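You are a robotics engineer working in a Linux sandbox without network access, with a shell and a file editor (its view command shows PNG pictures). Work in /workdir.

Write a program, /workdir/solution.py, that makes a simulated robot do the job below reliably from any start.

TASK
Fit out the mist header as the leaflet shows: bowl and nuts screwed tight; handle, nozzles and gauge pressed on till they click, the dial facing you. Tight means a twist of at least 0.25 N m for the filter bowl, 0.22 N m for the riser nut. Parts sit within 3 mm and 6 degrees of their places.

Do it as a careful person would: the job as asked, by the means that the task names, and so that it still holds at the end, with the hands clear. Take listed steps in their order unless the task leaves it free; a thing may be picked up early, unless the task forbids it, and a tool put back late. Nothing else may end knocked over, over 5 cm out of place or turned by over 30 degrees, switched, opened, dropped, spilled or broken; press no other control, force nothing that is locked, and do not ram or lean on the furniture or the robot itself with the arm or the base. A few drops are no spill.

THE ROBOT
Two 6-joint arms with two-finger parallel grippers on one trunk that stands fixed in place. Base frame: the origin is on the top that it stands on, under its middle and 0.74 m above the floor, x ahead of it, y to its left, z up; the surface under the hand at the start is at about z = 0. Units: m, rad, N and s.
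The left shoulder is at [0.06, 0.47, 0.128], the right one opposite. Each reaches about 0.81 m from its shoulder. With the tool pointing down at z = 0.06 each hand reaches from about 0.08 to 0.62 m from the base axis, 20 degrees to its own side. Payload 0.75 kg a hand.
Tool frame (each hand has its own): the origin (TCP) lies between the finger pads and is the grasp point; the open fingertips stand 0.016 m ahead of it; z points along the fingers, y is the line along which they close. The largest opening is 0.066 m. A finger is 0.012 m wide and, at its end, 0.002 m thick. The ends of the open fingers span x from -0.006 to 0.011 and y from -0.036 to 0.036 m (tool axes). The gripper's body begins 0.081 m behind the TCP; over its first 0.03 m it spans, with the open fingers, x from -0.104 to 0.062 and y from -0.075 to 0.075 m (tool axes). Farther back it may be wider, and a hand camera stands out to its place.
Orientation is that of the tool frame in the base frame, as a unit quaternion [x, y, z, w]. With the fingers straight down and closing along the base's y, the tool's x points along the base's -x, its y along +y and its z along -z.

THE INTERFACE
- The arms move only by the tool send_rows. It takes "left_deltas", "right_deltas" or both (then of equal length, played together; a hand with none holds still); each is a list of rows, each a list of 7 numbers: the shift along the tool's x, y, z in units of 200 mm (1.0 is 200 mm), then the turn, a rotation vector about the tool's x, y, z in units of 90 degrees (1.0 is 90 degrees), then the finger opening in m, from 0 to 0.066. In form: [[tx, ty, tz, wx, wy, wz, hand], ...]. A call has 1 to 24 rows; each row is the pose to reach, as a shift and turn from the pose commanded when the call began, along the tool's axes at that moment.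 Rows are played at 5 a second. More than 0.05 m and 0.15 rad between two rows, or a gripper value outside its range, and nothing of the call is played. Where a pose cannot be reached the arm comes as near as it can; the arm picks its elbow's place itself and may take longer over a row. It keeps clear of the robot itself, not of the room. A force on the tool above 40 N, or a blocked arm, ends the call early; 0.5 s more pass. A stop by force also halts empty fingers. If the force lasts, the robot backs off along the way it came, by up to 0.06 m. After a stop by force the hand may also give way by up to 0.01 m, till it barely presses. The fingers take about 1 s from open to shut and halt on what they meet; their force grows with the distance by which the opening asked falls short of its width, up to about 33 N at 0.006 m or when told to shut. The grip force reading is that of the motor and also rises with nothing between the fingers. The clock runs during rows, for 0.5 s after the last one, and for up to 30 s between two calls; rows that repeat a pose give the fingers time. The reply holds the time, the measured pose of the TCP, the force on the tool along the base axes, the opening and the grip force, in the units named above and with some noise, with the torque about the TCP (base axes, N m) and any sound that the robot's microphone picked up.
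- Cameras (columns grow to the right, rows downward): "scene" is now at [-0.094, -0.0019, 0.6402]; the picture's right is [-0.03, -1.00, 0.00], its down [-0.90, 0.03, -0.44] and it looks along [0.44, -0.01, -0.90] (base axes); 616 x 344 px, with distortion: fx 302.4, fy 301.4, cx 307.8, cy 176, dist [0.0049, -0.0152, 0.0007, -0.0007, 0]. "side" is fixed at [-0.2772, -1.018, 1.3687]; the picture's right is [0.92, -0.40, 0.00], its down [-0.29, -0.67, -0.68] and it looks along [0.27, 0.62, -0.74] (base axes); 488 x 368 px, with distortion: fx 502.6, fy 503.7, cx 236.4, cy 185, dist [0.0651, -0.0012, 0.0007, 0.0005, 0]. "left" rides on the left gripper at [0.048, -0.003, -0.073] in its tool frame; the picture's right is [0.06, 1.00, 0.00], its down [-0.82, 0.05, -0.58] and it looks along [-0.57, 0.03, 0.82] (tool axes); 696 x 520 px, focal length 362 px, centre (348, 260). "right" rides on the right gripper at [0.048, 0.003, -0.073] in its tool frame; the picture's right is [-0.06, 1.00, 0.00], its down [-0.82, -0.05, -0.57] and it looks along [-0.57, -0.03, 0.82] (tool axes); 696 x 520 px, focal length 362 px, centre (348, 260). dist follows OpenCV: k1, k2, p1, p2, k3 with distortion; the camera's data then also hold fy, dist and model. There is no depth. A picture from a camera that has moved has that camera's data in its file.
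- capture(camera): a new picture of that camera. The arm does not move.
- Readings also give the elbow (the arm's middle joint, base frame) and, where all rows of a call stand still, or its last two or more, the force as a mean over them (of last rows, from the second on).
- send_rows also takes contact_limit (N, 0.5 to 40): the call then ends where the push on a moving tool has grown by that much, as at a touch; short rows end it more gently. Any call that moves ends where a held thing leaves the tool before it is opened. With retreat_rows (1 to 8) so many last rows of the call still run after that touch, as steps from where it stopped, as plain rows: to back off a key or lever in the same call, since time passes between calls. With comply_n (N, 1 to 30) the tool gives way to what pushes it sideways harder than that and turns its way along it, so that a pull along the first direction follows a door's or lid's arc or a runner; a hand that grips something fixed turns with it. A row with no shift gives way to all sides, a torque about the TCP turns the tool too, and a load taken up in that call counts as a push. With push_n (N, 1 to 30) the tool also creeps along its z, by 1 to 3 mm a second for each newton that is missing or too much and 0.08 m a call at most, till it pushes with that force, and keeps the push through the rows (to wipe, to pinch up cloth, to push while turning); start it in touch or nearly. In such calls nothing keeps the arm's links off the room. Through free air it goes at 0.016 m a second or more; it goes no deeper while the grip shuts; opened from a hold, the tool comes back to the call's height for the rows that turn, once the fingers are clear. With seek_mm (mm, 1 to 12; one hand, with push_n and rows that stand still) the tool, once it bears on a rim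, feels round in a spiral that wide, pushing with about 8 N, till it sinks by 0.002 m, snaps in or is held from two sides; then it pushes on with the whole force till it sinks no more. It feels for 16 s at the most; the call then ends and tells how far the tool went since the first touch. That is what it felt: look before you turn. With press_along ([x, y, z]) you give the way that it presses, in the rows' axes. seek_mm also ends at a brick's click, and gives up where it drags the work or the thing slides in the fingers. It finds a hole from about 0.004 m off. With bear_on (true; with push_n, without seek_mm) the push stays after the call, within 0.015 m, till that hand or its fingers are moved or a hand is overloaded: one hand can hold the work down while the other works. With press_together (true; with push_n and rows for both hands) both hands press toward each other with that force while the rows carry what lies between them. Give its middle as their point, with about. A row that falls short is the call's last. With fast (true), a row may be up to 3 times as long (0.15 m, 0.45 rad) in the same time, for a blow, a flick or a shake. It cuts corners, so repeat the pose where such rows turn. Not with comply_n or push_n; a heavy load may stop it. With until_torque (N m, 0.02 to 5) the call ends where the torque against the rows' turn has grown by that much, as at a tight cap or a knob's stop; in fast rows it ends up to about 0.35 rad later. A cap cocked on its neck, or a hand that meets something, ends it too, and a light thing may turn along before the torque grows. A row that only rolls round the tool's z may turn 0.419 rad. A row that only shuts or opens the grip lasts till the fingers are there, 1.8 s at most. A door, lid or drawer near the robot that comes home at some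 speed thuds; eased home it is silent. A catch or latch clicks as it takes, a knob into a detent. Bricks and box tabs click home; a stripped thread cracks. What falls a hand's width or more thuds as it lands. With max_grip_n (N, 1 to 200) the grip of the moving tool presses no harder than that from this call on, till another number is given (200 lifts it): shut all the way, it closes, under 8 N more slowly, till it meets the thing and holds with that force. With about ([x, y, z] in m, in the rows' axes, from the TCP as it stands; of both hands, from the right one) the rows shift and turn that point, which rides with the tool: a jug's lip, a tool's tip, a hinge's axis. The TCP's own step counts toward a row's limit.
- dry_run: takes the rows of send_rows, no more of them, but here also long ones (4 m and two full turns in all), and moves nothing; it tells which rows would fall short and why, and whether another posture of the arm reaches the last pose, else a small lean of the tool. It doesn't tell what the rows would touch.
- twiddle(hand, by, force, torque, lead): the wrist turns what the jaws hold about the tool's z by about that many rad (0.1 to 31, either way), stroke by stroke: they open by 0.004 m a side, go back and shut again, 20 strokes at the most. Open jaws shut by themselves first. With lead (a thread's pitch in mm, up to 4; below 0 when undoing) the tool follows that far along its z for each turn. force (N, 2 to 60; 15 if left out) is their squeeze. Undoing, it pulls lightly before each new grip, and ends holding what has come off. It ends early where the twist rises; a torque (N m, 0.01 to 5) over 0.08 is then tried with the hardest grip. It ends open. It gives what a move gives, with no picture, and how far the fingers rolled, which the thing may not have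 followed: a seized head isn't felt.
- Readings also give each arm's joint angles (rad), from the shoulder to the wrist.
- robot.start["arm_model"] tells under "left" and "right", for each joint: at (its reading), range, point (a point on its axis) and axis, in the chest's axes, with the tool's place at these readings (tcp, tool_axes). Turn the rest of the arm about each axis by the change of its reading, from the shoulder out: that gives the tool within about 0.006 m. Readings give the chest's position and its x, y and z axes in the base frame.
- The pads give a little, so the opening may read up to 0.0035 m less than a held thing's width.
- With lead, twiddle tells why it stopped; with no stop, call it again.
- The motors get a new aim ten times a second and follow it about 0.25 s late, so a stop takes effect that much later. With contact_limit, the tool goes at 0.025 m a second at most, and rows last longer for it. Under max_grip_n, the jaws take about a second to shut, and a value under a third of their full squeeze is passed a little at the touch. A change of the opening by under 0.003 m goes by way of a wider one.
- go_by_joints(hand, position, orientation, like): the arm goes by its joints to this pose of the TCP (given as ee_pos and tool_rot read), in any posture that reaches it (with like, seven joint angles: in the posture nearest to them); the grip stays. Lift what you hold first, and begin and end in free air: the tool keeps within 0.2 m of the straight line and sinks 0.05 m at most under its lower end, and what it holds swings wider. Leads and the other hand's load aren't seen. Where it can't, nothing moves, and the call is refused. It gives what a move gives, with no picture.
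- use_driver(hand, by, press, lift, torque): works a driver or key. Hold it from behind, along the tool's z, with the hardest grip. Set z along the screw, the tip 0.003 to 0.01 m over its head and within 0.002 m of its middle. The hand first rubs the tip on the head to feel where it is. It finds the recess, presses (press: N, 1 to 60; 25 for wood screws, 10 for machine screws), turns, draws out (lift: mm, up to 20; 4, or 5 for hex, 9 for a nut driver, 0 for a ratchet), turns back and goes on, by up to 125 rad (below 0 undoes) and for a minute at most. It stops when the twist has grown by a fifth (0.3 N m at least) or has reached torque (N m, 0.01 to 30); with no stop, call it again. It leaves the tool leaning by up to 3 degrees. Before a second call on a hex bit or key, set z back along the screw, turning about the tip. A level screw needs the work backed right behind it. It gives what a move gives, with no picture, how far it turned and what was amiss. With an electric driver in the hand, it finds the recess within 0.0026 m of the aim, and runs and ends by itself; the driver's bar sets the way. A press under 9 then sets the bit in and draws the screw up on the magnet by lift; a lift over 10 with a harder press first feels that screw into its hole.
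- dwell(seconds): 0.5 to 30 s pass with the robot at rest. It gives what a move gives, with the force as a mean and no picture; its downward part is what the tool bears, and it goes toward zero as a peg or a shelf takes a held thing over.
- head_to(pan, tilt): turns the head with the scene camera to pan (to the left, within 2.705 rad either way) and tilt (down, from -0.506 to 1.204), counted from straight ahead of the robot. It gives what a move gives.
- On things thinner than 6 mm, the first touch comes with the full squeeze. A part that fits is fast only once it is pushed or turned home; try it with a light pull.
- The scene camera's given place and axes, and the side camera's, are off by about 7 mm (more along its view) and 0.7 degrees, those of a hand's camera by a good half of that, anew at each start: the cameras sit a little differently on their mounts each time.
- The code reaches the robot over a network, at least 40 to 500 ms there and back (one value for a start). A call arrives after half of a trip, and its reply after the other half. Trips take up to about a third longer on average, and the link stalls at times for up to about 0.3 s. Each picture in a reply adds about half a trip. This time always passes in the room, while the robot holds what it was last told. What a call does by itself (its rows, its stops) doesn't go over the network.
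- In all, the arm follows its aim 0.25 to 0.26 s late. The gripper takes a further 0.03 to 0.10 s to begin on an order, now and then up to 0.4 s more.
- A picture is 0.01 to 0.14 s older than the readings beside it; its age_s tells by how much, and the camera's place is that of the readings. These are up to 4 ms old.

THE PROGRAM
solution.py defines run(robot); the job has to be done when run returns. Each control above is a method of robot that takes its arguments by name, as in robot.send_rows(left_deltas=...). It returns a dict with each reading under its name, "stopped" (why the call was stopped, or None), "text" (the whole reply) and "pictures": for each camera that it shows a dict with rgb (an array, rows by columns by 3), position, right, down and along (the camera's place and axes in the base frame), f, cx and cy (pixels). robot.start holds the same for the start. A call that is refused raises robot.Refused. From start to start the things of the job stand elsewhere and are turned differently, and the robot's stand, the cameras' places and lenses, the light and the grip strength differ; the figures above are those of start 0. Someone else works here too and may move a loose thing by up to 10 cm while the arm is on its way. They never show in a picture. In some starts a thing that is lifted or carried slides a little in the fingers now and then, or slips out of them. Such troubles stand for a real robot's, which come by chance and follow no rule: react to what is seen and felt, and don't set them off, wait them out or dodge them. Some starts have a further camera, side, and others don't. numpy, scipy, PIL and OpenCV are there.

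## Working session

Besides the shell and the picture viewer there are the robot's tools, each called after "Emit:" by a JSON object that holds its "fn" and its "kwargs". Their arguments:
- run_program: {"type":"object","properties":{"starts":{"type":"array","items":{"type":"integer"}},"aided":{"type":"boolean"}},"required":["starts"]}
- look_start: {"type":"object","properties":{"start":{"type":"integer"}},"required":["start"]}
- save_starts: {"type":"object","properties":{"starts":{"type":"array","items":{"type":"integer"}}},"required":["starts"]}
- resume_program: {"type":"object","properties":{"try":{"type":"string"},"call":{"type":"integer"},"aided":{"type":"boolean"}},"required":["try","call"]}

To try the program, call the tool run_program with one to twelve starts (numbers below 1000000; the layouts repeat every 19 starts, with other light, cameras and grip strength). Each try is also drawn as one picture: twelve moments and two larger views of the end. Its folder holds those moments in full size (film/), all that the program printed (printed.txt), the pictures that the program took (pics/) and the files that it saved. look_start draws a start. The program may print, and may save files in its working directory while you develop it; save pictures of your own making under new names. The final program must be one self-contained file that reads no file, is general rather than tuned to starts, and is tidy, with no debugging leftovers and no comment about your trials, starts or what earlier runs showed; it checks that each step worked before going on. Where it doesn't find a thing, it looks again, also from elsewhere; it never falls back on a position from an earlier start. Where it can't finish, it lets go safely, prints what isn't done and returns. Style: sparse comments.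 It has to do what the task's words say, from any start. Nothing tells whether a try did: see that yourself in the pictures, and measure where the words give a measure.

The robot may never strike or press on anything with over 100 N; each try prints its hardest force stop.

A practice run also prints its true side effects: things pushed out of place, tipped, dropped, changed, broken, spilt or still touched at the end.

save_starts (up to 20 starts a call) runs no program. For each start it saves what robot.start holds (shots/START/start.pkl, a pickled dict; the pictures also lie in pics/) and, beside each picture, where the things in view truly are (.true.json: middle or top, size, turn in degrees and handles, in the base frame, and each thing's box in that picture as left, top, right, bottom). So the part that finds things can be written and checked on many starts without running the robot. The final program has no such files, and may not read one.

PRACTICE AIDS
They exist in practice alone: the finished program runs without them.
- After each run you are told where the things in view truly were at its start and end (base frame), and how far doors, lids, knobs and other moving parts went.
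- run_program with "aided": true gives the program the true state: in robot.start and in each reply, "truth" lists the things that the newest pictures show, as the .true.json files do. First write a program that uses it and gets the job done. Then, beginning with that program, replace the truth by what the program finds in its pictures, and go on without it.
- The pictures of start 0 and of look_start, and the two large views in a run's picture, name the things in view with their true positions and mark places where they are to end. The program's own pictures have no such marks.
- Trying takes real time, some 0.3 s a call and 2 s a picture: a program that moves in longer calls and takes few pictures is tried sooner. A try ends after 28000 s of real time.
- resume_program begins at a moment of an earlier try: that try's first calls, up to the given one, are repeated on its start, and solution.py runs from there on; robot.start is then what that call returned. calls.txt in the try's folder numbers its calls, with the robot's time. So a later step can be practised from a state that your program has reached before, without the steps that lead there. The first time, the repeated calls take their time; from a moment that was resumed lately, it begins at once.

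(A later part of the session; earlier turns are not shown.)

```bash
        arm.line(self.carrying(arm, spot, -3 * MM), 2 * MM)
        self.let_go(arm, spot, self.bench.loose)
        self.rise(arm, thing.kind.clearing)
        if not self.bench.check(arm.look(), thing):
            raise Trouble(f"the {thing.kind.name} didn't stay where it was set down")

    def line_up(self, arm, seat):
        entry = arm.load.kind.entry
        for up in (11, 5, 5, 5):
            arm.line(self.carrying(arm, seat, entry + up * MM))
            if self.look_at_work(arm) < 1.5 * MM and up < 11:
                return
        raise Trouble("the hand's place over the header isn't clear")

    def lower(self, arm, seat):
        """Slides the load down as far as it goes freely; where it catches, tries a little aside."""
        kind, aside, catches = arm.load.kind, np.zeros(2), 0
        while (before := self.height(arm, seat)) > kind.travel + 2 * MM:
            aim = max(before - (10 + catches / 2) * MM, kind.travel - 4 * MM)
            arm.line(self.carrying(arm, seat, aim, aside), 4 * MM)
            now = self.height(arm, seat)
            if now > kind.travel + 2 * MM and before - now < 2 * MM:
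                catches += 1
                if catches > 10:
                    return False
                aside = 0.7 * MM * np.sqrt(catches - 1) * np.array([np.cos(2.4 * catches), np.sin(2.4 * catches)])
                arm.line(self.carrying(arm, seat, now + 4 * MM, aside))
        return True

    def press(self, arm, seat):
        """Presses the load on, harder and harder, till it clicks and is home."""
        aim, clicked = self.height(arm, seat), False
        for _ in range(12):
            aim -= 3 * MM
            clicked |= "snap" in arm.play([arm.solve(self.carrying(arm, seat, aim))])["text"]
            if arm.force[2] > (16 if clicked else 30):
                break
        return clicked

    def screw(self, arm, seat, tilt):
        """Turns the part that rests on its thread, stroke by stroke, till it is tight."""
        kind, turned, near = arm.load.kind, 0.0, False
        thing, (lean, low, high) = arm.load, self.planner.stroke(arm, kind, seat, tilt)
        if high - low < 0.35:
            raise Trouble(f"there is no room to turn the {kind.name}")

        def tool(yaw, press=0.0, lean=lean):
            return moved(seat, Z * (kind.travel * max(1 - turned / THREAD, 0) - press)) @ grasp(kind, yaw, lean)

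        def swing(start, end, step=0.13, press=0.0, **options):
            yaws = np.linspace(start, end, int(abs(end - start) / step) + 2)[1:]
            return arm.play([arm.solve(tool(yaw, press)) for yaw in yaws], **options)

        def loosen():
            arm.relax()
            arm.load = None
            arm.fingers(kind.width + 10 * MM)
            arm.regain_aim()

        loosen()
        arm.line(tool(0))
        yaw, running, tight = 0.0, [], False
        for _ in range(70):
            start = high if not near else min(high, max(yaw, low + 1.2))
            swing(yaw, start)
            arm.fingers(0.0)
            if abs(arm.gap - kind.width) > 4 * MM:
                raise Trouble(f"the fingers didn't get hold of the {kind.name}")
            yaw, offset = start, gap(tool(start), arm.tool)[:2]
            while yaw > low + 0.03 and not tight:
                near |= turned > THREAD - 0.3
                step = min(0.035 if near else min(1.0, THREAD - 0.25 - turned), yaw - low)
                stopped = swing(yaw, yaw - step, 0.1, 2 * MM, **({} if near else {"until_torque": 0.2}))["stopped"]
                went = yaw - (yaw - step + wrap(yaw_of(arm.tool @ inverse(tool(yaw - step)))))
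                yaw, turned = yaw - (went if stopped else step), turned + went
                twist = arm.torque[2] - np.median(running or [0.1])
                tight = twist > kind.tight + 0.09
                if twist < 0.08 and not stopped:
                    running.append(float(arm.torque[2]))
                if stopped or norm(gap(tool(yaw), arm.tool)[:2] - offset) > 3.5 * MM:
                    near |= bool(stopped)
                    break
            loosen()
            if tight or turned > 1.6 * THREAD:
                break
        swing(yaw, 0)
        arm.line(tool(0, lean=tilt))
        thing.frame = seat
        return tight

    def fit_on(self, move):
        """Brings the load to its seat and makes it fast there."""
        arm, thing, seat, kind = move.arm, move.thing, move.goal, move.thing.kind
        self.travel(arm, self.carrying(arm, seat, kind.entry + 12 * MM))
        for _ in range(3):
            self.line_up(arm, seat)
            if self.lower(arm, seat) and (not kind.clicks or self.press(arm, seat)):
                break
        else:
            arm.line(self.carrying(arm, seat, kind.entry + 12 * MM))
            raise Trouble(f"the {kind.name} didn't go on")
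        if kind.tight:
            tight = self.screw(arm, seat, np.arcsin(-(seat @ move.hold)[2, 0]))
            self.bench.fitted.append(thing)
            self.rise(arm, kind.entry + 12 * MM)
            if not tight:
                raise Trouble(f"the {kind.name} didn't come tight")
        else:
            self.let_go(arm, seat, self.bench.fitted)
            self.rise(arm, kind.clearing)
        self.confirm(arm, thing)

    def confirm(self, arm, thing):
        view = arm.look()
        arm.find_self(view, self.bench.header, self.bench.shapes())
        found = self.bench.match(view, thing, 2, rise=3, lean=2)
        miss = gap(thing.frame, found.frame)
        return found.good(0.4) and norm(miss[:3]) < 3.5 * MM and norm(miss[3:]) < 6 * DEG

    # ---- the steps

    def fit_next(self, kind):
        self.survey([kind])
        if not any(thing.kind is kind for thing in self.bench.loose):
            raise Trouble(f"no {kind.name} was found")
        move = self.planner.next_move(kind, self.todo[kind])
        self.take(move)
        if move.x is None:
            self.set_down(move.arm, move.goal)
        else:
            self.fit_on(move)
            self.todo[kind].remove(move.x)

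    def work(self):
        for arm in self.arms:
            self.park(arm)
        self.find_header()
        for arm in self.arms:
            self.calibrate(arm)
        self.survey(STEPS)
        for kind, xs in self.todo.items():
            troubles = 0
            while xs:
                try:
                    self.fit_next(kind)
                except Trouble:
                    troubles += 1
                    if troubles > 3:
                        raise
                    self.recover()
        self.park(self.busy)

    def recover(self):
        arm = self.busy
        if arm is None:
            return
        arm.regain_aim()
        if arm.load:
            self.rise(arm, 30 * MM)
            self.set_down(arm, self.planner.free_spot(arm.load.kind, arm, inverse(arm.held), arm))
        else:
            arm.fingers(min(max(arm.opening, arm.gap + 12 * MM), OPEN))
            self.rise(arm, 60 * MM)


def run(robot):
    job = Job(robot)
    try:
        job.work()
    except Trouble as trouble:
        print("Stopped:", trouble)
E
sed -i 's/    def __init__(self, picture):/    def __init__(self, picture, unsure=0):/; s/        rgb, self.f = picture\["rgb"\], float(picture\["f"\])/        rgb, self.f, self.unsure = picture["rgb"], float(picture["f"]), unsure/' src/d_view.py
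cat > dev.py <<'E'
"""dev wrapper: logs what the job does"""
import sys,traceback,time,pickle,os
import sol
from sol import *
from rec import Recorder
TN={'seal':'filter seal','screen':'filter screen','bowl':'filter bowl','riser':'riser','nut':'riser nut','nozzle':'mist nozzle','handle':'valve handle','gauge':'pressure gauge'}
def show(f): return np.r_[f[:3,3]/MM,rotvec(f)/DEG]
def d6(a,b): g=gap(a,b); return np.r_[g[:3]/MM,g[3:]/DEG]
def hook(cls,name,after=None,before=None):
    f=cls.__dict__[name]; static=isinstance(f,staticmethod); f=f.__func__ if static else f
    def g(*a,**k):
        c=before(*a,**k) if before else None
        r=f(*a,**k)
        if after: after(r,c,*a,**k)
        return r
    setattr(cls,name,staticmethod(g) if static else g)
def install(R):
    L=R.log; fits=[]; R.views=[]
    f0=sol.fit
    def fit(*a,**k): r=f0(*a,**k); fits.append(r); del fits[:-4]; return r
    sol.fit=fit
    q=lambda f:'%.2f/%d'%(f.share,f.count)
    def tr(kind,near):
        c=[t for t in R.truth or [] if t['name']==TN[kind.name]]
        if not c: return ''
        t=min(c,key=lambda t:norm(np.array(t['centre'][:2])-near[:2,3])); return 'TRUE %s z%.0f tilt%s yaw%s'%(np.array(t['centre'][:2])*1e3,t['foot_top_z'][0]*1e3,t['tilt'],t['yaw'])
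    hook(Arm,'find_self',lambda r,c,a,*x:L('self',r,q(fits[-1]),d6(c,a.tool)),lambda a,*x:a.tool)
    hook(Arm,'find_mount',lambda r,c,a,*x:L('mount',r,q(fits[-1]),show(inverse(camera_mount(a.hand))@a.mount)))
    hook(Arm,'find_load',lambda r,c,a,*x:L('load',r,q(fits[-2]),q(fits[-1]),d6(c,a.held),'gap %.1f'%(a.gap/MM),tr(a.load.kind,a.tool@a.held),'is',(a.tool@a.held)[:3,3]/MM),lambda a,*x:a.held)
    def look(v,c,a): R.views.append(dict(call=len(R.calls),hand=a.hand,tool=a.tool,mount=a.mount,gap=a.gap,view=v,load=a.load and a.load.kind.name,held=a.held))
    hook(Arm,'look',look)
    def chk(r,c,b,v,t,rise=.3):
        if rise>.5 or t not in b.loose or (not r and v.shows(v.project(t.frame[:3,3]),20)): L('check',t.kind.name,r,'kept' if t in b.loose else 'GONE',q(fits[-1]),d6(c,t.frame),t.frame[:3,3]/MM)
    hook(Bench,'check',chk,lambda b,v,t,rise=0:t.frame)
    def srch(r,c,b,*a):
        new=[t for t in b.loose if t not in c]
        if new: L('found',*['%s(%.0f,%.0f)'%(t.kind.name,*t.frame[:2,3]/MM) for t in new],'missing',[k.name for k in STEPS if b.missing(k)>0])
    hook(Bench,'search',srch,lambda b,*a:list(b.loose))
    hook(Planner,'next_move',lambda m,c,p,k,xs:L('=== MOVE',k.name,m.arm.hand,'x',m.x,'from',m.frame[:3,3]/MM,'to',m.goal[:3,3]/MM,'tilt %.0f'%(np.arcsin(-m.hold[2,0])/DEG),'yaws %.0f %.0f'%(yaw_of(m.frame@m.hold)/DEG,yaw_of(m.goal@m.hold)/DEG),'%.1fs'%(time.process_time()-c)),lambda *a:time.process_time())
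    hook(Planner,'stroke',lambda r,c,*a:L('stroke',r[0]/DEG,r[1:]))
    def line(r,c,a,goal,step=.006):
        if step<.005: L('  down',d6(goal,a.tool)[:3],'foot %.1f'%((a.tool@a.held)[2,3]/MM),a.force)
    hook(Arm,'line',line)
    def play(r,c,a,path,**o):
        n=sys._getframe(2).f_code.co_name
        if n=='press': L('  press foot %.1f'%((a.tool@a.held)[2,3]/MM),a.force)
        if n=='swing' and a.opening==0:
            l=sys._getframe(3).f_locals
            if l['near'] and a.torque[2]>.17 or r['stopped'] or norm(gap(a.true_pose(path[-1]),a.tool)[:2])>2.5*MM: L('  turn %.2f tq %.2f'%(l['turned'],a.torque[2]),d6(a.true_pose(path[-1]),a.tool)[:3],a.force,'base %.2f'%np.median(l['running'] or [.1]))
    hook(Arm,'play',play)
    hook(Job,'screw',lambda r,c,*a:L('screwed',r))
    hook(Job,'confirm',lambda r,c,j,a,t:L('confirm',t.kind.name,r,q(fits[-1]),d6(t.frame,fits[-1].frame),tr(t.kind,t.frame)))
    hook(Job,'find_header',lambda r,c,j:L('header',show(j.bench.header)))
    t0=Trouble.__init__
    def tinit(s,*a): t0(s,*a); L('!!! TROUBLE',*a); print('trouble at call',len(R.calls),*[str(x)[:90] for x in a])
    Trouble.__init__=tinit
def run(robot):
    R=Recorder(robot); install(R)
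    try: sol.run(R)
    except Exception: R.log(traceback.format_exc()); print(traceback.format_exc()[-400:])
    R.log('cpu',time.process_time())
    for v in R.views: w=v.pop('view'); v['camera']=w.camera
    pickle.dump(R.views,open('views.pkl','wb')); R.save()
E
python3 build.py; python3 -m pyflakes sol.py 2>/dev/null; echo "import sys; sys.path.insert(0,'/workdir'); from dev import run" > solution.py
cat > plan1.py <<'E'
from data import *
import time,sys
for s in map(int,sys.argv[1:]):
    t0=time.time(); st=pickle.load(open(f'shots/{s}/start.pkl','rb')); arms=[Arm(Fk(st),h) for h in('left','right')]; H=Hs[s]
    v=View(st['pictures']['scene']); H2=spot_header(v); B=Bench(H,H@inverse(H2)@spot_leaflet(v,H2)); P=Planner(B,arms); B.loose=[Thing(k,f) for k,f in things(s)]
    v.camera=H@inverse(H2)@v.camera; B.note_stands(v); o=f'{s}: '
    for k,xs in STEPS.items():
        xs=list(xs); n=0
        while xs:
            try: m=P.next_move(k,xs)
            except Trouble as e: o+=f'[{e}] '; break
            tilt=np.arcsin(-m.hold[2,0]); o+=f'{k.name[:3]}:{m.arm.hand[0]}{tilt/DEG:.0f}'; m.thing.frame=m.goal
            if m.x is None:
                o+='>R(%.0f,%.0f) '%tuple(m.goal[:2,3]/MM); n+=1
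                if n>3: break
                continue
            B.loose.remove(m.thing)
            if k.tight: l,a,b=P.stroke(m.arm,k,m.goal,tilt); o+='(%.0f,%.1f)'%(l/DEG,b-a)
            B.fitted.append(m.thing); xs.remove(m.x); o+=' '
    print(o,round(time.time()-t0),flush=True)
E
sed -i 's/^from plan0 import NAMES/NAMES={"filter seal":SEAL,"filter screen":SCREEN,"filter bowl":BOWL,"riser":RISER,"riser nut":NUT,"mist nozzle":NOZZLE,"valve handle":HANDLE,"pressure gauge":GAUGE}/' data.py
export OMP_NUM_THREADS=1 OPENBLAS_NUM_THREADS=1; python3 plan1.py 0 1 2 3 4 5 6 7 8 9 > a.txt 2>&1 & python3 plan1.py 10 11 12 13 14 15 16 17 18 > b.txt 2>&1; wait; cat a.txt b.txt
```

```text
0: sea:l-7 scr:l-0 bow:l-0(0,5.8) ris:r-0 ris:l-0 ris:r7 nut:r-0(0,5.9) nut:r-0(0,5.8) nut:r14(7,0.5) noz:r-0 noz:r7 noz:l-21 han:l-0 gau:l-0  26
1: sea:l-0 scr:l-0 bow:l-0(0,5.8) ris:r-0 ris:l-0 ris:r7 nut:r-0(0,5.9) nut:l-0(0,5.8) nut:r7(0,5.8) noz:r-0 noz:r7 noz:l-7 han:l-0 gau:r14>R(228,-40) gau:l-0  35
2: sea:l-0 scr:l-0 bow:l-0(0,5.9) ris:r-0 ris:r-0 ris:r7 nut:r-0(0,5.8) nut:r7(0,5.8) nut:r-7(0,5.8) noz:r-0 noz:r-0 noz:r7 han:l-0 gau:l7  16
3: sea:l-0 scr:l-0 bow:l-0(0,5.8) ris:l7 ris:r14 ris:l14 nut:l7(0,5.9) nut:r14(0,4.2) nut:l21(21,0.8) noz:r14 noz:l14 [there is no room to handle the nozzle] han:l-0 gau:l-0  24
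4: sea:l-7 scr:l-0 bow:l-0(0,5.8) ris:r-0 ris:l-0 ris:r7 nut:r-0(0,5.9) nut:r7(0,5.8) nut:r14(7,0.5) noz:r-0 noz:r7 noz:l-14 han:l-0 gau:l21  30
5: sea:l-0 scr:l-0 bow:l7(7,5.8) ris:r-0 ris:r-0 ris:r-0 nut:r-0(0,5.9) nut:r-0(0,5.8) nut:r-0(0,5.9) noz:r-0 noz:r-7 noz:r-0 han:l-0 gau:r-7  15
6: sea:l-0 scr:l-0 bow:l-0(0,5.8) ris:r-0 ris:r-0 ris:r-0 nut:r-0(0,5.9) nut:r-0(0,5.8) nut:r-7(0,5.9) noz:r-0 noz:r-0 noz:r-0 han:l-0 gau:l-0  20
7: sea:l-0 scr:l-0 bow:l-0(0,5.8) ris:r-0 ris:l-0 ris:r-0 nut:r-0(0,5.9) nut:r-0(0,5.8) nut:l-7(0,5.9) noz:r-0 noz:r-7 noz:l-14 han:l-0 gau:l7  31
8: sea:l-7 scr:l-0 bow:l-0(0,5.8) ris:r-0 ris:r-0 ris:l7 nut:r-0(0,5.9) nut:r-0(0,5.9) nut:r7(0,5.8) noz:r-0 noz:r-0 noz:r-7 [there is no room to handle the handle] gau:r-0>R(108,-40) gau:l-0  18
9: sea:l-0 scr:l-0 bow:l7(7,5.8) ris:r-0 ris:r-0 ris:r14 nut:r-0(0,5.9) nut:r-0(0,5.9) nut:r14(0,5.9) noz:r-0 noz:r-0 noz:r-14 han:l21 gau:l14  19
10: sea:l-0 scr:l-0 bow:l-0(0,5.8) ris:r-0 ris:r-0 ris:l14 nut:r-0(0,5.8) nut:r-0(0,5.8) nut:r14(0,5.8) noz:r-0 noz:r-0 noz:r-14 han:l-0 gau:l14  23
11: sea:l-0 scr:l-0 bow:l-0(0,5.8) ris:l7 ris:r14 ris:l14 nut:l7(0,5.9) nut:r14(0,4.2) nut:r-0>R(156,-40) nut:l21(21,0.8) noz:l-7 noz:r14 noz:l21 han:l-0 gau:l-0  33
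12: sea:l-0 scr:l-0 bow:r28(28,1.9) ris:r-0 ris:r-0 ris:r-0 nut:r-0(0,5.9) nut:r-0(0,5.9) nut:r-0(0,5.8) noz:r-0 noz:r-7 noz:r-0 han:l-0 gau:r-7  15
13: sea:l-0 scr:l-0 bow:l-0(0,5.8) ris:l-0 ris:r7 ris:l7 nut:r7(0,5.8) nut:r-21(-18,0.9) nut:r-0>R(108,8) nut:l-0(0,5.9) noz:l-0 noz:r7 noz:l7 han:l-14 gau:l14>R(228,272) gau:l-0  25
14: sea:l-0 scr:l-0 bow:l7(7,5.8) ris:r-0 ris:r-0 ris:r14 nut:r-0(0,5.9) nut:r-0(0,5.9) nut:r14(0,5.9) noz:r-0 noz:r-14 noz:r21 [there is no room to handle the handle] gau:r-0>R(156,8) gau:l-14  25
15: sea:l-0 scr:l-0 bow:l-0(0,5.9) ris:r-0 ris:r-0 ris:r-0 nut:r-0(0,5.8) nut:r-0(0,5.8) nut:r-14(0,5.8) noz:r-0 noz:r-0 noz:r7 han:l-0 gau:l7  23
16: sea:l-0 scr:l-0 bow:l-0(0,5.8) ris:r-0 ris:r-0 ris:l14 nut:r-0(0,5.8) nut:r-0(0,5.8) nut:l14(0,4.3) noz:r-0 noz:r-0 noz:r-14 han:l-0 gau:l-7  20
17: sea:l-0 scr:l-0 bow:l-0(0,5.8) ris:r-0 ris:l-0 ris:r-0 nut:r-0(0,5.9) nut:l-0(0,5.9) nut:r-0(0,5.8) noz:l-0 noz:r-0 noz:r-0 han:l7 gau:l-28  22
18: sea:l-0 scr:l-0 bow:l-0(0,5.8) ris:r-0 ris:r-0 ris:r14 nut:r-0(0,5.8) nut:r-0(0,5.8) nut:l21(0,5.9) noz:r-0 noz:r-0 noz:r14 han:l-0 gau:r7>R(156,8) gau:l-0  23
```

```bash
cd /workdir && ls && wc -l src/*.py && cat build.py dev.py
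```

```text
Hs.pkl
__pycache__
a.txt
b.txt
ba0.pkl
ba0.py
body.py
build.py
bundle.py
calfing.py
calfing2.py
calhdr.py
calhdr2.py
calparts.py
col.py
data.py
dev.py
exp1.py
exp2.py
fake.py
fing.pkl
fr.py
h.txt
hdr.pkl
hdrviews.pkl
hdrviews.py
kin.pkl
kin1.py
kin2.py
kin3.py
lag.py
lag2.py
lag3.py
lag4.py
lag5.py
lagrows.pkl
mode
mont.py
partviews.pkl
partviews.py
pics
plan0.py
plan1.py
plot.py
proto.py
rec.py
runs
shots
sol.py
solution.py
src
src_old
start0
surv.py
truth.py
view
viz.py
   91 src/a_geom.py
  161 src/b_shape.py
   83 src/c_parts.py
  159 src/d_view.py
   65 src/e_fit.py
   95 src/f_kin.py
   53 src/g_fingers.py
  123 src/h_find.py
  174 src/i_arm.py
  123 src/j_bench.py
  216 src/k_plan.py
  320 src/l_job.py
 1663 total
import glob,sys
src=''.join(open(f).read() for f in sorted(glob.glob('/workdir/src/*.py')))
open('/workdir/sol.py','w').write(src.rstrip()+'\n')
if len(sys.argv)>1: open('/workdir/solution.py','w').write(src.rstrip()+'\n')
"""dev wrapper: logs what the job does"""
import sys,traceback,time,pickle,os
import sol
from sol import *
from rec import Recorder
TN={'seal':'filter seal','screen':'filter screen','bowl':'filter bowl','riser':'riser','nut':'riser nut','nozzle':'mist nozzle','handle':'valve handle','gauge':'pressure gauge'}
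def show(f): return np.r_[f[:3,3]/MM,rotvec(f)/DEG]
def d6(a,b): g=gap(a,b); return np.r_[g[:3]/MM,g[3:]/DEG]
def hook(cls,name,after=None,before=None):
    f=cls.__dict__[name]; static=isinstance(f,staticmethod); f=f.__func__ if static else f
    def g(*a,**k):
        c=before(*a,**k) if before else None
        r=f(*a,**k)
        if after: after(r,c,*a,**k)
        return r
    setattr(cls,name,staticmethod(g) if static else g)
def install(R):
    L=R.log; fits=[]; R.views=[]
    f0=sol.fit
    def fit(*a,**k): r=f0(*a,**k); fits.append(r); del fits[:-4]; return r
    sol.fit=fit
    q=lambda f:'%.2f/%d'%(f.share,f.count)
    def tr(kind,near):
        c=[t for t in R.truth or [] if t['name']==TN[kind.name]]
        if not c: return ''
        t=min(c,key=lambda t:norm(np.array(t['centre'][:2])-near[:2,3])); return 'TRUE %s z%.0f tilt%s yaw%s'%(np.array(t['centre'][:2])*1e3,t['foot_top_z'][0]*1e3,t['tilt'],t['yaw'])
    hook(Arm,'find_self',lambda r,c,a,*x:L('self',r,q(fits[-1]),d6(c,a.tool)),lambda a,*x:a.tool)
    hook(Arm,'find_mount',lambda r,c,a,*x:L('mount',r,q(fits[-1]),show(inverse(camera_mount(a.hand))@a.mount)))
    hook(Arm,'find_load',lambda r,c,a,*x:L('load',r,q(fits[-2]),q(fits[-1]),d6(c,a.held),'gap %.1f'%(a.gap/MM),tr(a.load.kind,a.tool@a.held),'is',(a.tool@a.held)[:3,3]/MM),lambda a,*x:a.held)
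    def look(v,c,a): R.views.append(dict(call=len(R.calls),hand=a.hand,tool=a.tool,mount=a.mount,gap=a.gap,view=v,load=a.load and a.load.kind.name,held=a.held))
    hook(Arm,'look',look)
    def chk(r,c,b,v,t,rise=.3):
        if rise>.5 or t not in b.loose or (not r and v.shows(v.project(t.frame[:3,3]),20)): L('check',t.kind.name,r,'kept' if t in b.loose else 'GONE',q(fits[-1]),d6(c,t.frame),t.frame[:3,3]/MM)
    hook(Bench,'check',chk,lambda b,v,t,rise=0:t.frame)
    def srch(r,c,b,*a):
        new=[t for t in b.loose if t not in c]
        if new: L('found',*['%s(%.0f,%.0f)'%(t.kind.name,*t.frame[:2,3]/MM) for t in new],'missing',[k.name for k in STEPS if b.missing(k)>0])
    hook(Bench,'search',srch,lambda b,*a:list(b.loose))
    hook(Planner,'next_move',lambda m,c,p,k,xs:L('=== MOVE',k.name,m.arm.hand,'x',m.x,'from',m.frame[:3,3]/MM,'to',m.goal[:3,3]/MM,'tilt %.0f'%(np.arcsin(-m.hold[2,0])/DEG),'yaws %.0f %.0f'%(yaw_of(m.frame@m.hold)/DEG,yaw_of(m.goal@m.hold)/DEG),'%.1fs'%(time.process_time()-c)),lambda *a:time.process_time())
    hook(Planner,'stroke',lambda r,c,*a:L('stroke',r[0]/DEG,r[1:]))
    def line(r,c,a,goal,step=.006):
        if step<.005: L('  down',d6(goal,a.tool)[:3],'foot %.1f'%((a.tool@a.held)[2,3]/MM),a.force)
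    hook(Arm,'line',line)
    def play(r,c,a,path,**o):
        n=sys._getframe(2).f_code.co_name
        if n=='press': L('  press foot %.1f'%((a.tool@a.held)[2,3]/MM),a.force)
        if n=='swing' and a.opening==0:
            l=sys._getframe(3).f_locals
            if l['near'] and a.torque[2]>.17 or r['stopped'] or norm(gap(a.true_pose(path[-1]),a.tool)[:2])>2.5*MM: L('  turn %.2f tq %.2f'%(l['turned'],a.torque[2]),d6(a.true_pose(path[-1]),a.tool)[:3],a.force,'base %.2f'%np.median(l['running'] or [.1]))
    hook(Arm,'play',play)
    hook(Job,'screw',lambda r,c,*a:L('screwed',r))
    hook(Job,'confirm',lambda r,c,j,a,t:L('confirm',t.kind.name,r,q(fits[-1]),d6(t.frame,fits[-1].frame),tr(t.kind,t.frame)))
    hook(Job,'find_header',lambda r,c,j:L('header',show(j.bench.header)))
    t0=Trouble.__init__
    def tinit(s,*a): t0(s,*a); L('!!! TROUBLE',*a); print('trouble at call',len(R.calls),*[str(x)[:90] for x in a])
    Trouble.__init__=tinit
def run(robot):
    R=Recorder(robot); install(R)
    try: sol.run(R)
    except Exception: R.log(traceback.format_exc()); print(traceback.format_exc()[-400:])
    R.log('cpu',time.process_time())
    for v in R.views: w=v.pop('view'); v['camera']=w.camera
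    pickle.dump(R.views,open('views.pkl','wb')); R.save()
```

```bash
cd /workdir && cat src/a_geom.py src/b_shape.py src/c_parts.py
```

```text
"""Fits out the mist header: seal, screen, bowl, risers, nuts, nozzles, handle and gauge."""
from functools import lru_cache
from itertools import permutations

import cv2
import numpy as np
from scipy.spatial.transform import Rotation

MM = 1e-3
DEG = np.pi / 180
X, Y, Z = np.eye(3)
OPEN = 0.066


class Trouble(Exception):
    """A step went wrong."""


# ---------------------------------------------------------------- geometry

def pose(at=(0, 0, 0), turn=(0, 0, 0)):
    """A 4 x 4 pose from a place and a rotation matrix or rotation vector."""
    turn = np.asarray(turn, float)
    out = np.eye(4)
    out[:3, :3] = turn if turn.ndim == 2 else cv2.Rodrigues(turn)[0]
    out[:3, 3] = at
    return out


def inverse(frame):
    return pose(-frame[:3, :3].T @ frame[:3, 3], frame[:3, :3].T)


def carry(frame, points):
    return np.asarray(points, float) @ frame[:3, :3].T + frame[:3, 3]


def rotvec(frame):
    return Rotation.from_matrix(frame[:3, :3]).as_rotvec()


def unit(v):
    v = np.asarray(v, float)
    return v / np.maximum(np.linalg.norm(v, axis=-1, keepdims=True), 1e-12)


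def norm(v):
    return np.linalg.norm(v, axis=-1)


def wrap(angle, period=2 * np.pi):
    return (angle + period / 2) % period - period / 2


def yaw_of(frame):
    return np.arctan2(frame[1, 0], frame[0, 0])


def upright(at, yaw=0.0):
    return pose(at, (0, 0, yaw))


def moved(frame, shift):
    return pose(frame[:3, 3] + shift, frame[:3, :3])


def twist(shift, turn, about):
    """The motion that turns about a point and then shifts."""
    out = pose(turn=turn)
    out[:3, 3] = about - out[:3, :3] @ about + shift
    return out


def nudged(frame, step):
    return twist(step[:3], step[3:], frame[:3, 3]) @ frame


def gap(a, b):
    """The shift and turn from pose a to pose b, along the base axes."""
    return np.r_[b[:3, 3] - a[:3, 3], rotvec(b @ inverse(a))]


def between(a, b, share):
    step = rotvec(inverse(a) @ b) * share
    return pose(a[:3, 3] + share * (b[:3, 3] - a[:3, 3]), a[:3, :3] @ pose(turn=step)[:3, :3])


def cheapest(options, default=(np.inf, None)):
    return min(options, key=lambda option: option[0], default=default)


# ---------------------------------------------------------------- shapes

# Typical colours, in a light that shows the bench as "wood". No edge beside "any" is used.
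COLOURS = {
    "wood": (158, 118, 78), "white": (185, 163, 144), "bore": (70, 66, 62),
    "black": (47, 40, 35), "hole": (15, 14, 13), "grey": (102, 94, 88),
    "slate": (72, 62, 54), "brass": (150, 108, 45), "screw": (62, 52, 42),
    "green": (58, 108, 52), "red": (150, 52, 42), "orange": (180, 92, 52),
    "blue": (55, 70, 103), "mesh": (101, 88, 77), "glass": (120, 108, 96),
    "steel": (135, 122, 112), "any": (0, 0, 0),
}
PAINT = {name: i for i, name in enumerate(COLOURS)}
PALETTE = np.array(list(COLOURS.values()), np.float32)
ALONG_X = np.array([[0, 0, 1], [1, 0, 0], [0, 1, 0]], float)
ALONG_Y = np.array([[0, 1, 0], [0, 0, 1], [1, 0, 0]], float)


class Shape:
    """A set of cylinders and boxes; each has a frame, half sizes, and paints for side and ends."""

    def __init__(self, frames=(), halves=(), boxy=(), paints=()):
        self.frames = np.array(frames, float).reshape(-1, 4, 4)
        self.halves = np.array(halves, float).reshape(-1, 3)
        self.boxy = np.array(boxy, bool)
        self.paints = np.array(paints, int).reshape(-1, 2)

    def __len__(self):
        return len(self.boxy)

    def __add__(self, other):
        return Shape(*(np.concatenate(pair) for pair in zip(self.fields(), other.fields())))

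    def fields(self):
        return self.frames, self.halves, self.boxy, self.paints

    def at(self, frame):
        return Shape(frame @ self.frames, self.halves, self.boxy, self.paints)

    def blank(self):
        return Shape(self.frames, self.halves, self.boxy, np.full_like(self.paints, PAINT["any"]))

    def cast(self, origin, rays, shrink=0.0):
        """How far each ray goes till it hits, the paint there, and which solid that is."""
        turn = self.frames[:, :3, :3]
        o = np.einsum("nij,ni->nj", turn, origin - self.frames[:, :3, 3])[:, None]
        d = rays @ turn + 1e-12
        half = np.maximum(self.halves - shrink, 1e-6)[:, None]
        middle, reach = -o / d, np.abs(half / d)
        enter, leave = middle - reach, middle + reach
        a = d[..., 0] ** 2 + d[..., 1] ** 2
        b = d[..., 0] * o[..., 0] + d[..., 1] * o[..., 1]
        root = b * b - a * (o[..., 0] ** 2 + o[..., 1] ** 2 - half[..., 0] ** 2)
        chord = np.where(root > 0, np.sqrt(np.abs(root)) / a, -1.0)
        boxy = self.boxy[:, None]
        side_in = np.where(boxy, np.maximum(enter[..., 0], enter[..., 1]), -b / a - chord)
        side_out = np.where(boxy, np.minimum(leave[..., 0], leave[..., 1]), -b / a + chord)
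        first = np.maximum(side_in, enter[..., 2])
        first[(first > np.minimum(side_out, leave[..., 2])) | (first < 0)] = np.inf
        solid, ray = first.argmin(0), np.arange(len(rays))
        depth = first[solid, ray]
        paint = self.paints[solid, (enter[solid, ray, 2] > side_in[solid, ray]).astype(int)]
        return depth, np.where(np.isfinite(depth), paint, PAINT["wood"]), solid

    def edges(self, eye, step):
        """Points on all rims, corners and outlines as seen from eye, their tangents and solids."""
        points, tangents, solids = [], [], []
        for i, (frame, half, boxy, paints) in enumerate(zip(*self.fields())):
            if (paints == PAINT["any"]).all():
                continue
            p, t = box_edges(half, step) if boxy else cylinder_edges(
                half, carry(inverse(frame), eye), step)
            points.append(carry(frame, p))
            tangents.append(t @ frame[:3, :3].T)
            solids.append(np.full(len(p), i))
        return np.concatenate(points), np.concatenate(tangents), np.concatenate(solids)

    def cloud(self, step):
        """Points all over the surfaces, about step apart."""
        points = [np.zeros((0, 3))]
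        for frame, half, boxy, _ in zip(*self.fields()):
            runs = [np.linspace(-1, 1, int(2 * h / step) + (2 if boxy or i == 2 else 3)) for i, h in enumerate(half)]
            grid = np.stack(np.meshgrid(*runs), -1).reshape(-1, 3)
            grid = grid[np.abs(grid).max(1) == 1]
            if not boxy:
                grid[:, :2] = unit(grid[:, :2]) * np.abs(grid[:, :2]).max(1, keepdims=True)
            points.append(carry(frame, grid * half))
        return np.concatenate(points)

    def distances(self, points):
        """The distance from each solid to each point, below zero inside."""
        local = np.abs((points[None] - self.frames[:, None, :3, 3]) @ self.frames[:, :3, :3])
        out = local - self.halves[:, None]
        rounded = ~self.boxy
        out[rounded, :, 0] = norm(local[rounded, :, :2]) - self.halves[rounded, :1]
        out[rounded, :, 1] = -1.0
        return norm(np.maximum(out, 0)) + np.minimum(out.max(-1), 0)


def spread(half, step):
    count = max(int(2 * half / step), 1) if half > 0.4 * step else 0
    return (np.arange(count) + 0.5) / max(count, 1) * 2 * half - half


def box_edges(half, step):
    points, tangents = [], []
    for axis in np.eye(3):
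        u, v = np.roll(axis, 1), np.roll(axis, 2)
        run = spread(half @ axis, step)[:, None] * axis
        for corner in (u + v, u - v, v - u, -u - v):
            points.append(run + corner * half)
            tangents.append(np.tile(axis, (len(run), 1)))
    return np.concatenate(points), np.concatenate(tangents)


def cylinder_edges(half, eye, step):
    radius, _, height = half
    angle = np.linspace(0, 2 * np.pi, max(int(2 * np.pi * radius / step), 8), endpoint=False)
    ring = np.stack([np.cos(angle), np.sin(angle), 0 * angle], 1)
    ends = (height, -height) if height > 0.2 * MM else (height,)
    points = [ring * radius + end * Z for end in ends]
    tangents = [np.cross(Z, ring)] * len(ends)
    if norm(eye[:2]) > 1.02 * radius:
        run = spread(height, step)[:, None] * Z
        for side in (-1, 1):
            a = np.arctan2(eye[1], eye[0]) + side * np.arccos(radius / norm(eye[:2]))
            points.append(run + radius * np.array([np.cos(a), np.sin(a), 0]))
            tangents.append(np.tile(Z, (len(run), 1)))
    return np.concatenate(points), np.concatenate(tangents)


def solid(middle, turn, half, boxy, side, ends):
    return Shape([pose(np.array(middle) * MM, turn)], [np.array(half) * MM], [boxy],
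                 [(PAINT[side], PAINT[ends or side])])


def post(radius, z0, z1, side, ends=None, x=0, y=0):
    """An upright cylinder; sizes in mm, as in the helpers below."""
    return solid((x, y, (z0 + z1) / 2), np.eye(3), (radius, radius, (z1 - z0) / 2), False, side, ends)


def disc(radius, z, paint, x=0, y=0):
    return post(radius, z - 0.05, z + 0.05, paint, x=x, y=y)


def pipe(radius, x0, x1, z, side, ends=None):
    return solid(((x0 + x1) / 2, 0, z), ALONG_X, (radius, radius, (x1 - x0) / 2), False, side, ends)


def drum(radius, y0, y1, z, side, ends=None):
    return solid((0, (y0 + y1) / 2, z), ALONG_Y, (radius, radius, (y1 - y0) / 2), False, side, ends)


def block(low, high, side, ends=None):
    low, high = np.array(low, float), np.array(high, float)
    return solid((low + high) / 2, np.eye(3), (high - low) / 2, True, side, ends)


def joined(shapes):
    return sum(shapes, Shape())


# ---------------------------------------------------------------- the header and its parts

# The header's frame: origin on the bench under its middle, x along the pipe, y away from the robot.
VALVE_X, FILTER_X, GAUGE_X, STUB_XS, PIPE_Z = -190, -105, -25, (50, 120, 190), 42


def header_shape():
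    solids = [
        block((-245, -45, 0), (245, 45, 18), "wood"), pipe(13.75, -222, 219, PIPE_Z, "white"),
        pipe(16.15, -247.5, -222, PIPE_Z, "brass"), pipe(16.65, 216.8, 237.8, PIPE_Z, "white"),
        pipe(19.2, VALVE_X - 25.2, VALVE_X + 25.2, PIPE_Z, "white"),
        post(12.75, PIPE_Z, 66.4, "white", x=VALVE_X),
        block((VALVE_X - 4, -2.8, 66.4), (VALVE_X + 4, 2.8, 78.5), "brass"),
        post(26.6, 18, 40, "any", x=FILTER_X), post(27.65, 40, 63.7, "black", x=FILTER_X),
        post(20.2, 63.7, 79.4, "black", x=FILTER_X), post(19.75, 63.7, 81.4, "black", x=FILTER_X),
        disc(13.4, 81.4, "hole", x=FILTER_X), post(10.8, PIPE_Z, 75.5, "brass", x=GAUGE_X)]
    solids += [pipe(16.7, x - 20.1, x + 20.1, PIPE_Z, "white") for x in (GAUGE_X, *STUB_XS)]
    for x in STUB_XS:
        solids += [post(12.1, PIPE_Z, 76.3, "white", x=x), post(11.45, PIPE_Z, 79.55, "white", x=x),
                   disc(6.4, 79.55, "bore", x=x)]
    for x in (-149, 12, 155):
        solids += [pipe(15.2, x - 5.8, x + 5.8, PIPE_Z, "grey"),
                   block((x - 5.1, -25.4, 18), (x + 5.1, 25.4, 29.4), "slate")]
    solids += [disc(3.95, 18.3, "screw", x, y) for x in (-232.1, 232.1) for y in (-32.1, 32.1)]
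    return joined(solids)


HEADER = header_shape()


class Kind:
    """A kind of part. Its frame has the origin under its foot and z up, as it is fitted.

    The fingers take it width wide at the height grip, with the point that lies ahead of the TCP.
    It waits with its foot at the height stand. On the header its foot comes to the first edge at
    the height mouth, and slides freely till it is travel short of its seat. All in mm.
    """

    def __init__(self, name, solids, width, grip, ahead, mouth, seat, travel=0, stand=0,
                 clicks=False, tight=0.0, period=0.0):
        self.name, self.shape = name, joined(solids)
        self.clicks, self.tight, self.period = clicks, tight, period
        self.width, self.grip, self.ahead, self.mouth, self.seat, self.travel, self.stand = np.array(
            [width, grip, ahead, mouth, seat, travel, stand]) * MM
        self.cloud = self.shape.cloud(12 * MM)
        self.height, self.radius = self.cloud[:, 2].max(), norm(self.cloud[:, :2]).max()
        self.opening = min(self.width + 16 * MM, OPEN)
        self.clearing = self.height - self.grip - self.ahead + 24 * MM
        self.entry = self.mouth - self.seat


SEAL = Kind("seal", [post(27.07, 1.2, 3.7, "orange"), disc(21, 3.7, "wood")],
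            width=54, grip=2.5, ahead=13.5, mouth=81.4, seat=63.7, travel=2, stand=18)
SCREEN = Kind("screen", [post(12.6, 0, 7.9, "blue"), post(11.43, 7.9, 68.5, "mesh"),
                         post(12.6, 68.5, 76.65, "blue"), disc(9.3, 76.65, "hole")],
              width=25, grip=66, ahead=5, mouth=81.4, seat=64)
BOWL = Kind("bowl", [post(26.5, 0, 23.6, "black"), post(24.56, 23.6, 74.5, "glass"),
                     post(21.6, 74.5, 83.1, "glass")],
            width=49, grip=50, ahead=5, mouth=142, seat=69, travel=10, tight=0.25)
RISER = Kind("riser", [post(5.5, 0, 14, "black"), post(11.1, 14, 16.9, "black"),
                       post(5.92, 16.9, 84.1, "black"), post(4.38, 84.1, 91.5, "black"),
                       post(3.2, 91.5, 94.6, "black")],
             width=12, grip=72, ahead=5, mouth=79.55, seat=66, stand=8)
NUT = Kind("nut", [post(17.2, 0.5, 16.8, "grey"), post(16.1, 16.8, 19, "grey"), disc(6.45, 19, "hole")],
           width=35, grip=12, ahead=9, mouth=161, seat=69, travel=7.5, tight=0.22)
NOZZLE = Kind("nozzle", [post(9.3, 0.5, 18.1, "green"), post(1.6, 18.1, 29.2, "green"),
                         post(8.37, 29.2, 32, "green")],
              width=19, grip=12, ahead=8, mouth=161, seat=150.5, travel=7, clicks=True)
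HANDLE = Kind("handle", [block((-29.7, -6.6, 1), (29.7, 6.6, 20), "red")],
              width=14, grip=13, ahead=10, mouth=78.5, seat=66, travel=6, clicks=True, period=np.pi)
GAUGE = Kind("gauge", [drum(25.14, -7.3, 11.3, 54.6, "black"), drum(25.27, -13.2, -7.3, 54.6, "steel"),
                       drum(22.85, -13.3, -13.2, 54.6, "white"), post(5.1, 0, 15.8, "brass"),
                       post(8.5, 15.8, 24, "brass"), post(5, 24, 54, "brass")],
             width=24.5, grip=59, ahead=6, mouth=75.5, seat=60, travel=7, clicks=True, period=2 * np.pi)

# The leaflet's steps, in order: a kind of part and where along the pipe they go.
STEPS = {SEAL: [FILTER_X], SCREEN: [FILTER_X], BOWL: [FILTER_X], RISER: STUB_XS, NUT: STUB_XS,
         NOZZLE: STUB_XS, HANDLE: [VALVE_X], GAUGE: [GAUGE_X]}

# The leaflet leans back from the line of its foot. The robot's body is its mast and the arms' feet.
LEAFLET = block((-210, 0, 0), (210, 3, 297), "white").at(pose(turn=-26.8 * DEG * X))
BODY = joined([post(radius, 0, top, "any", x=60, y=y) for y in (470, -470) for radius, top in ((110, 15), (78, 160))]
              + [post(60, 0, 65, "any", x=-5), post(36, 50, 400, "any").at(pose(turn=-18 * DEG * Y))])
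```

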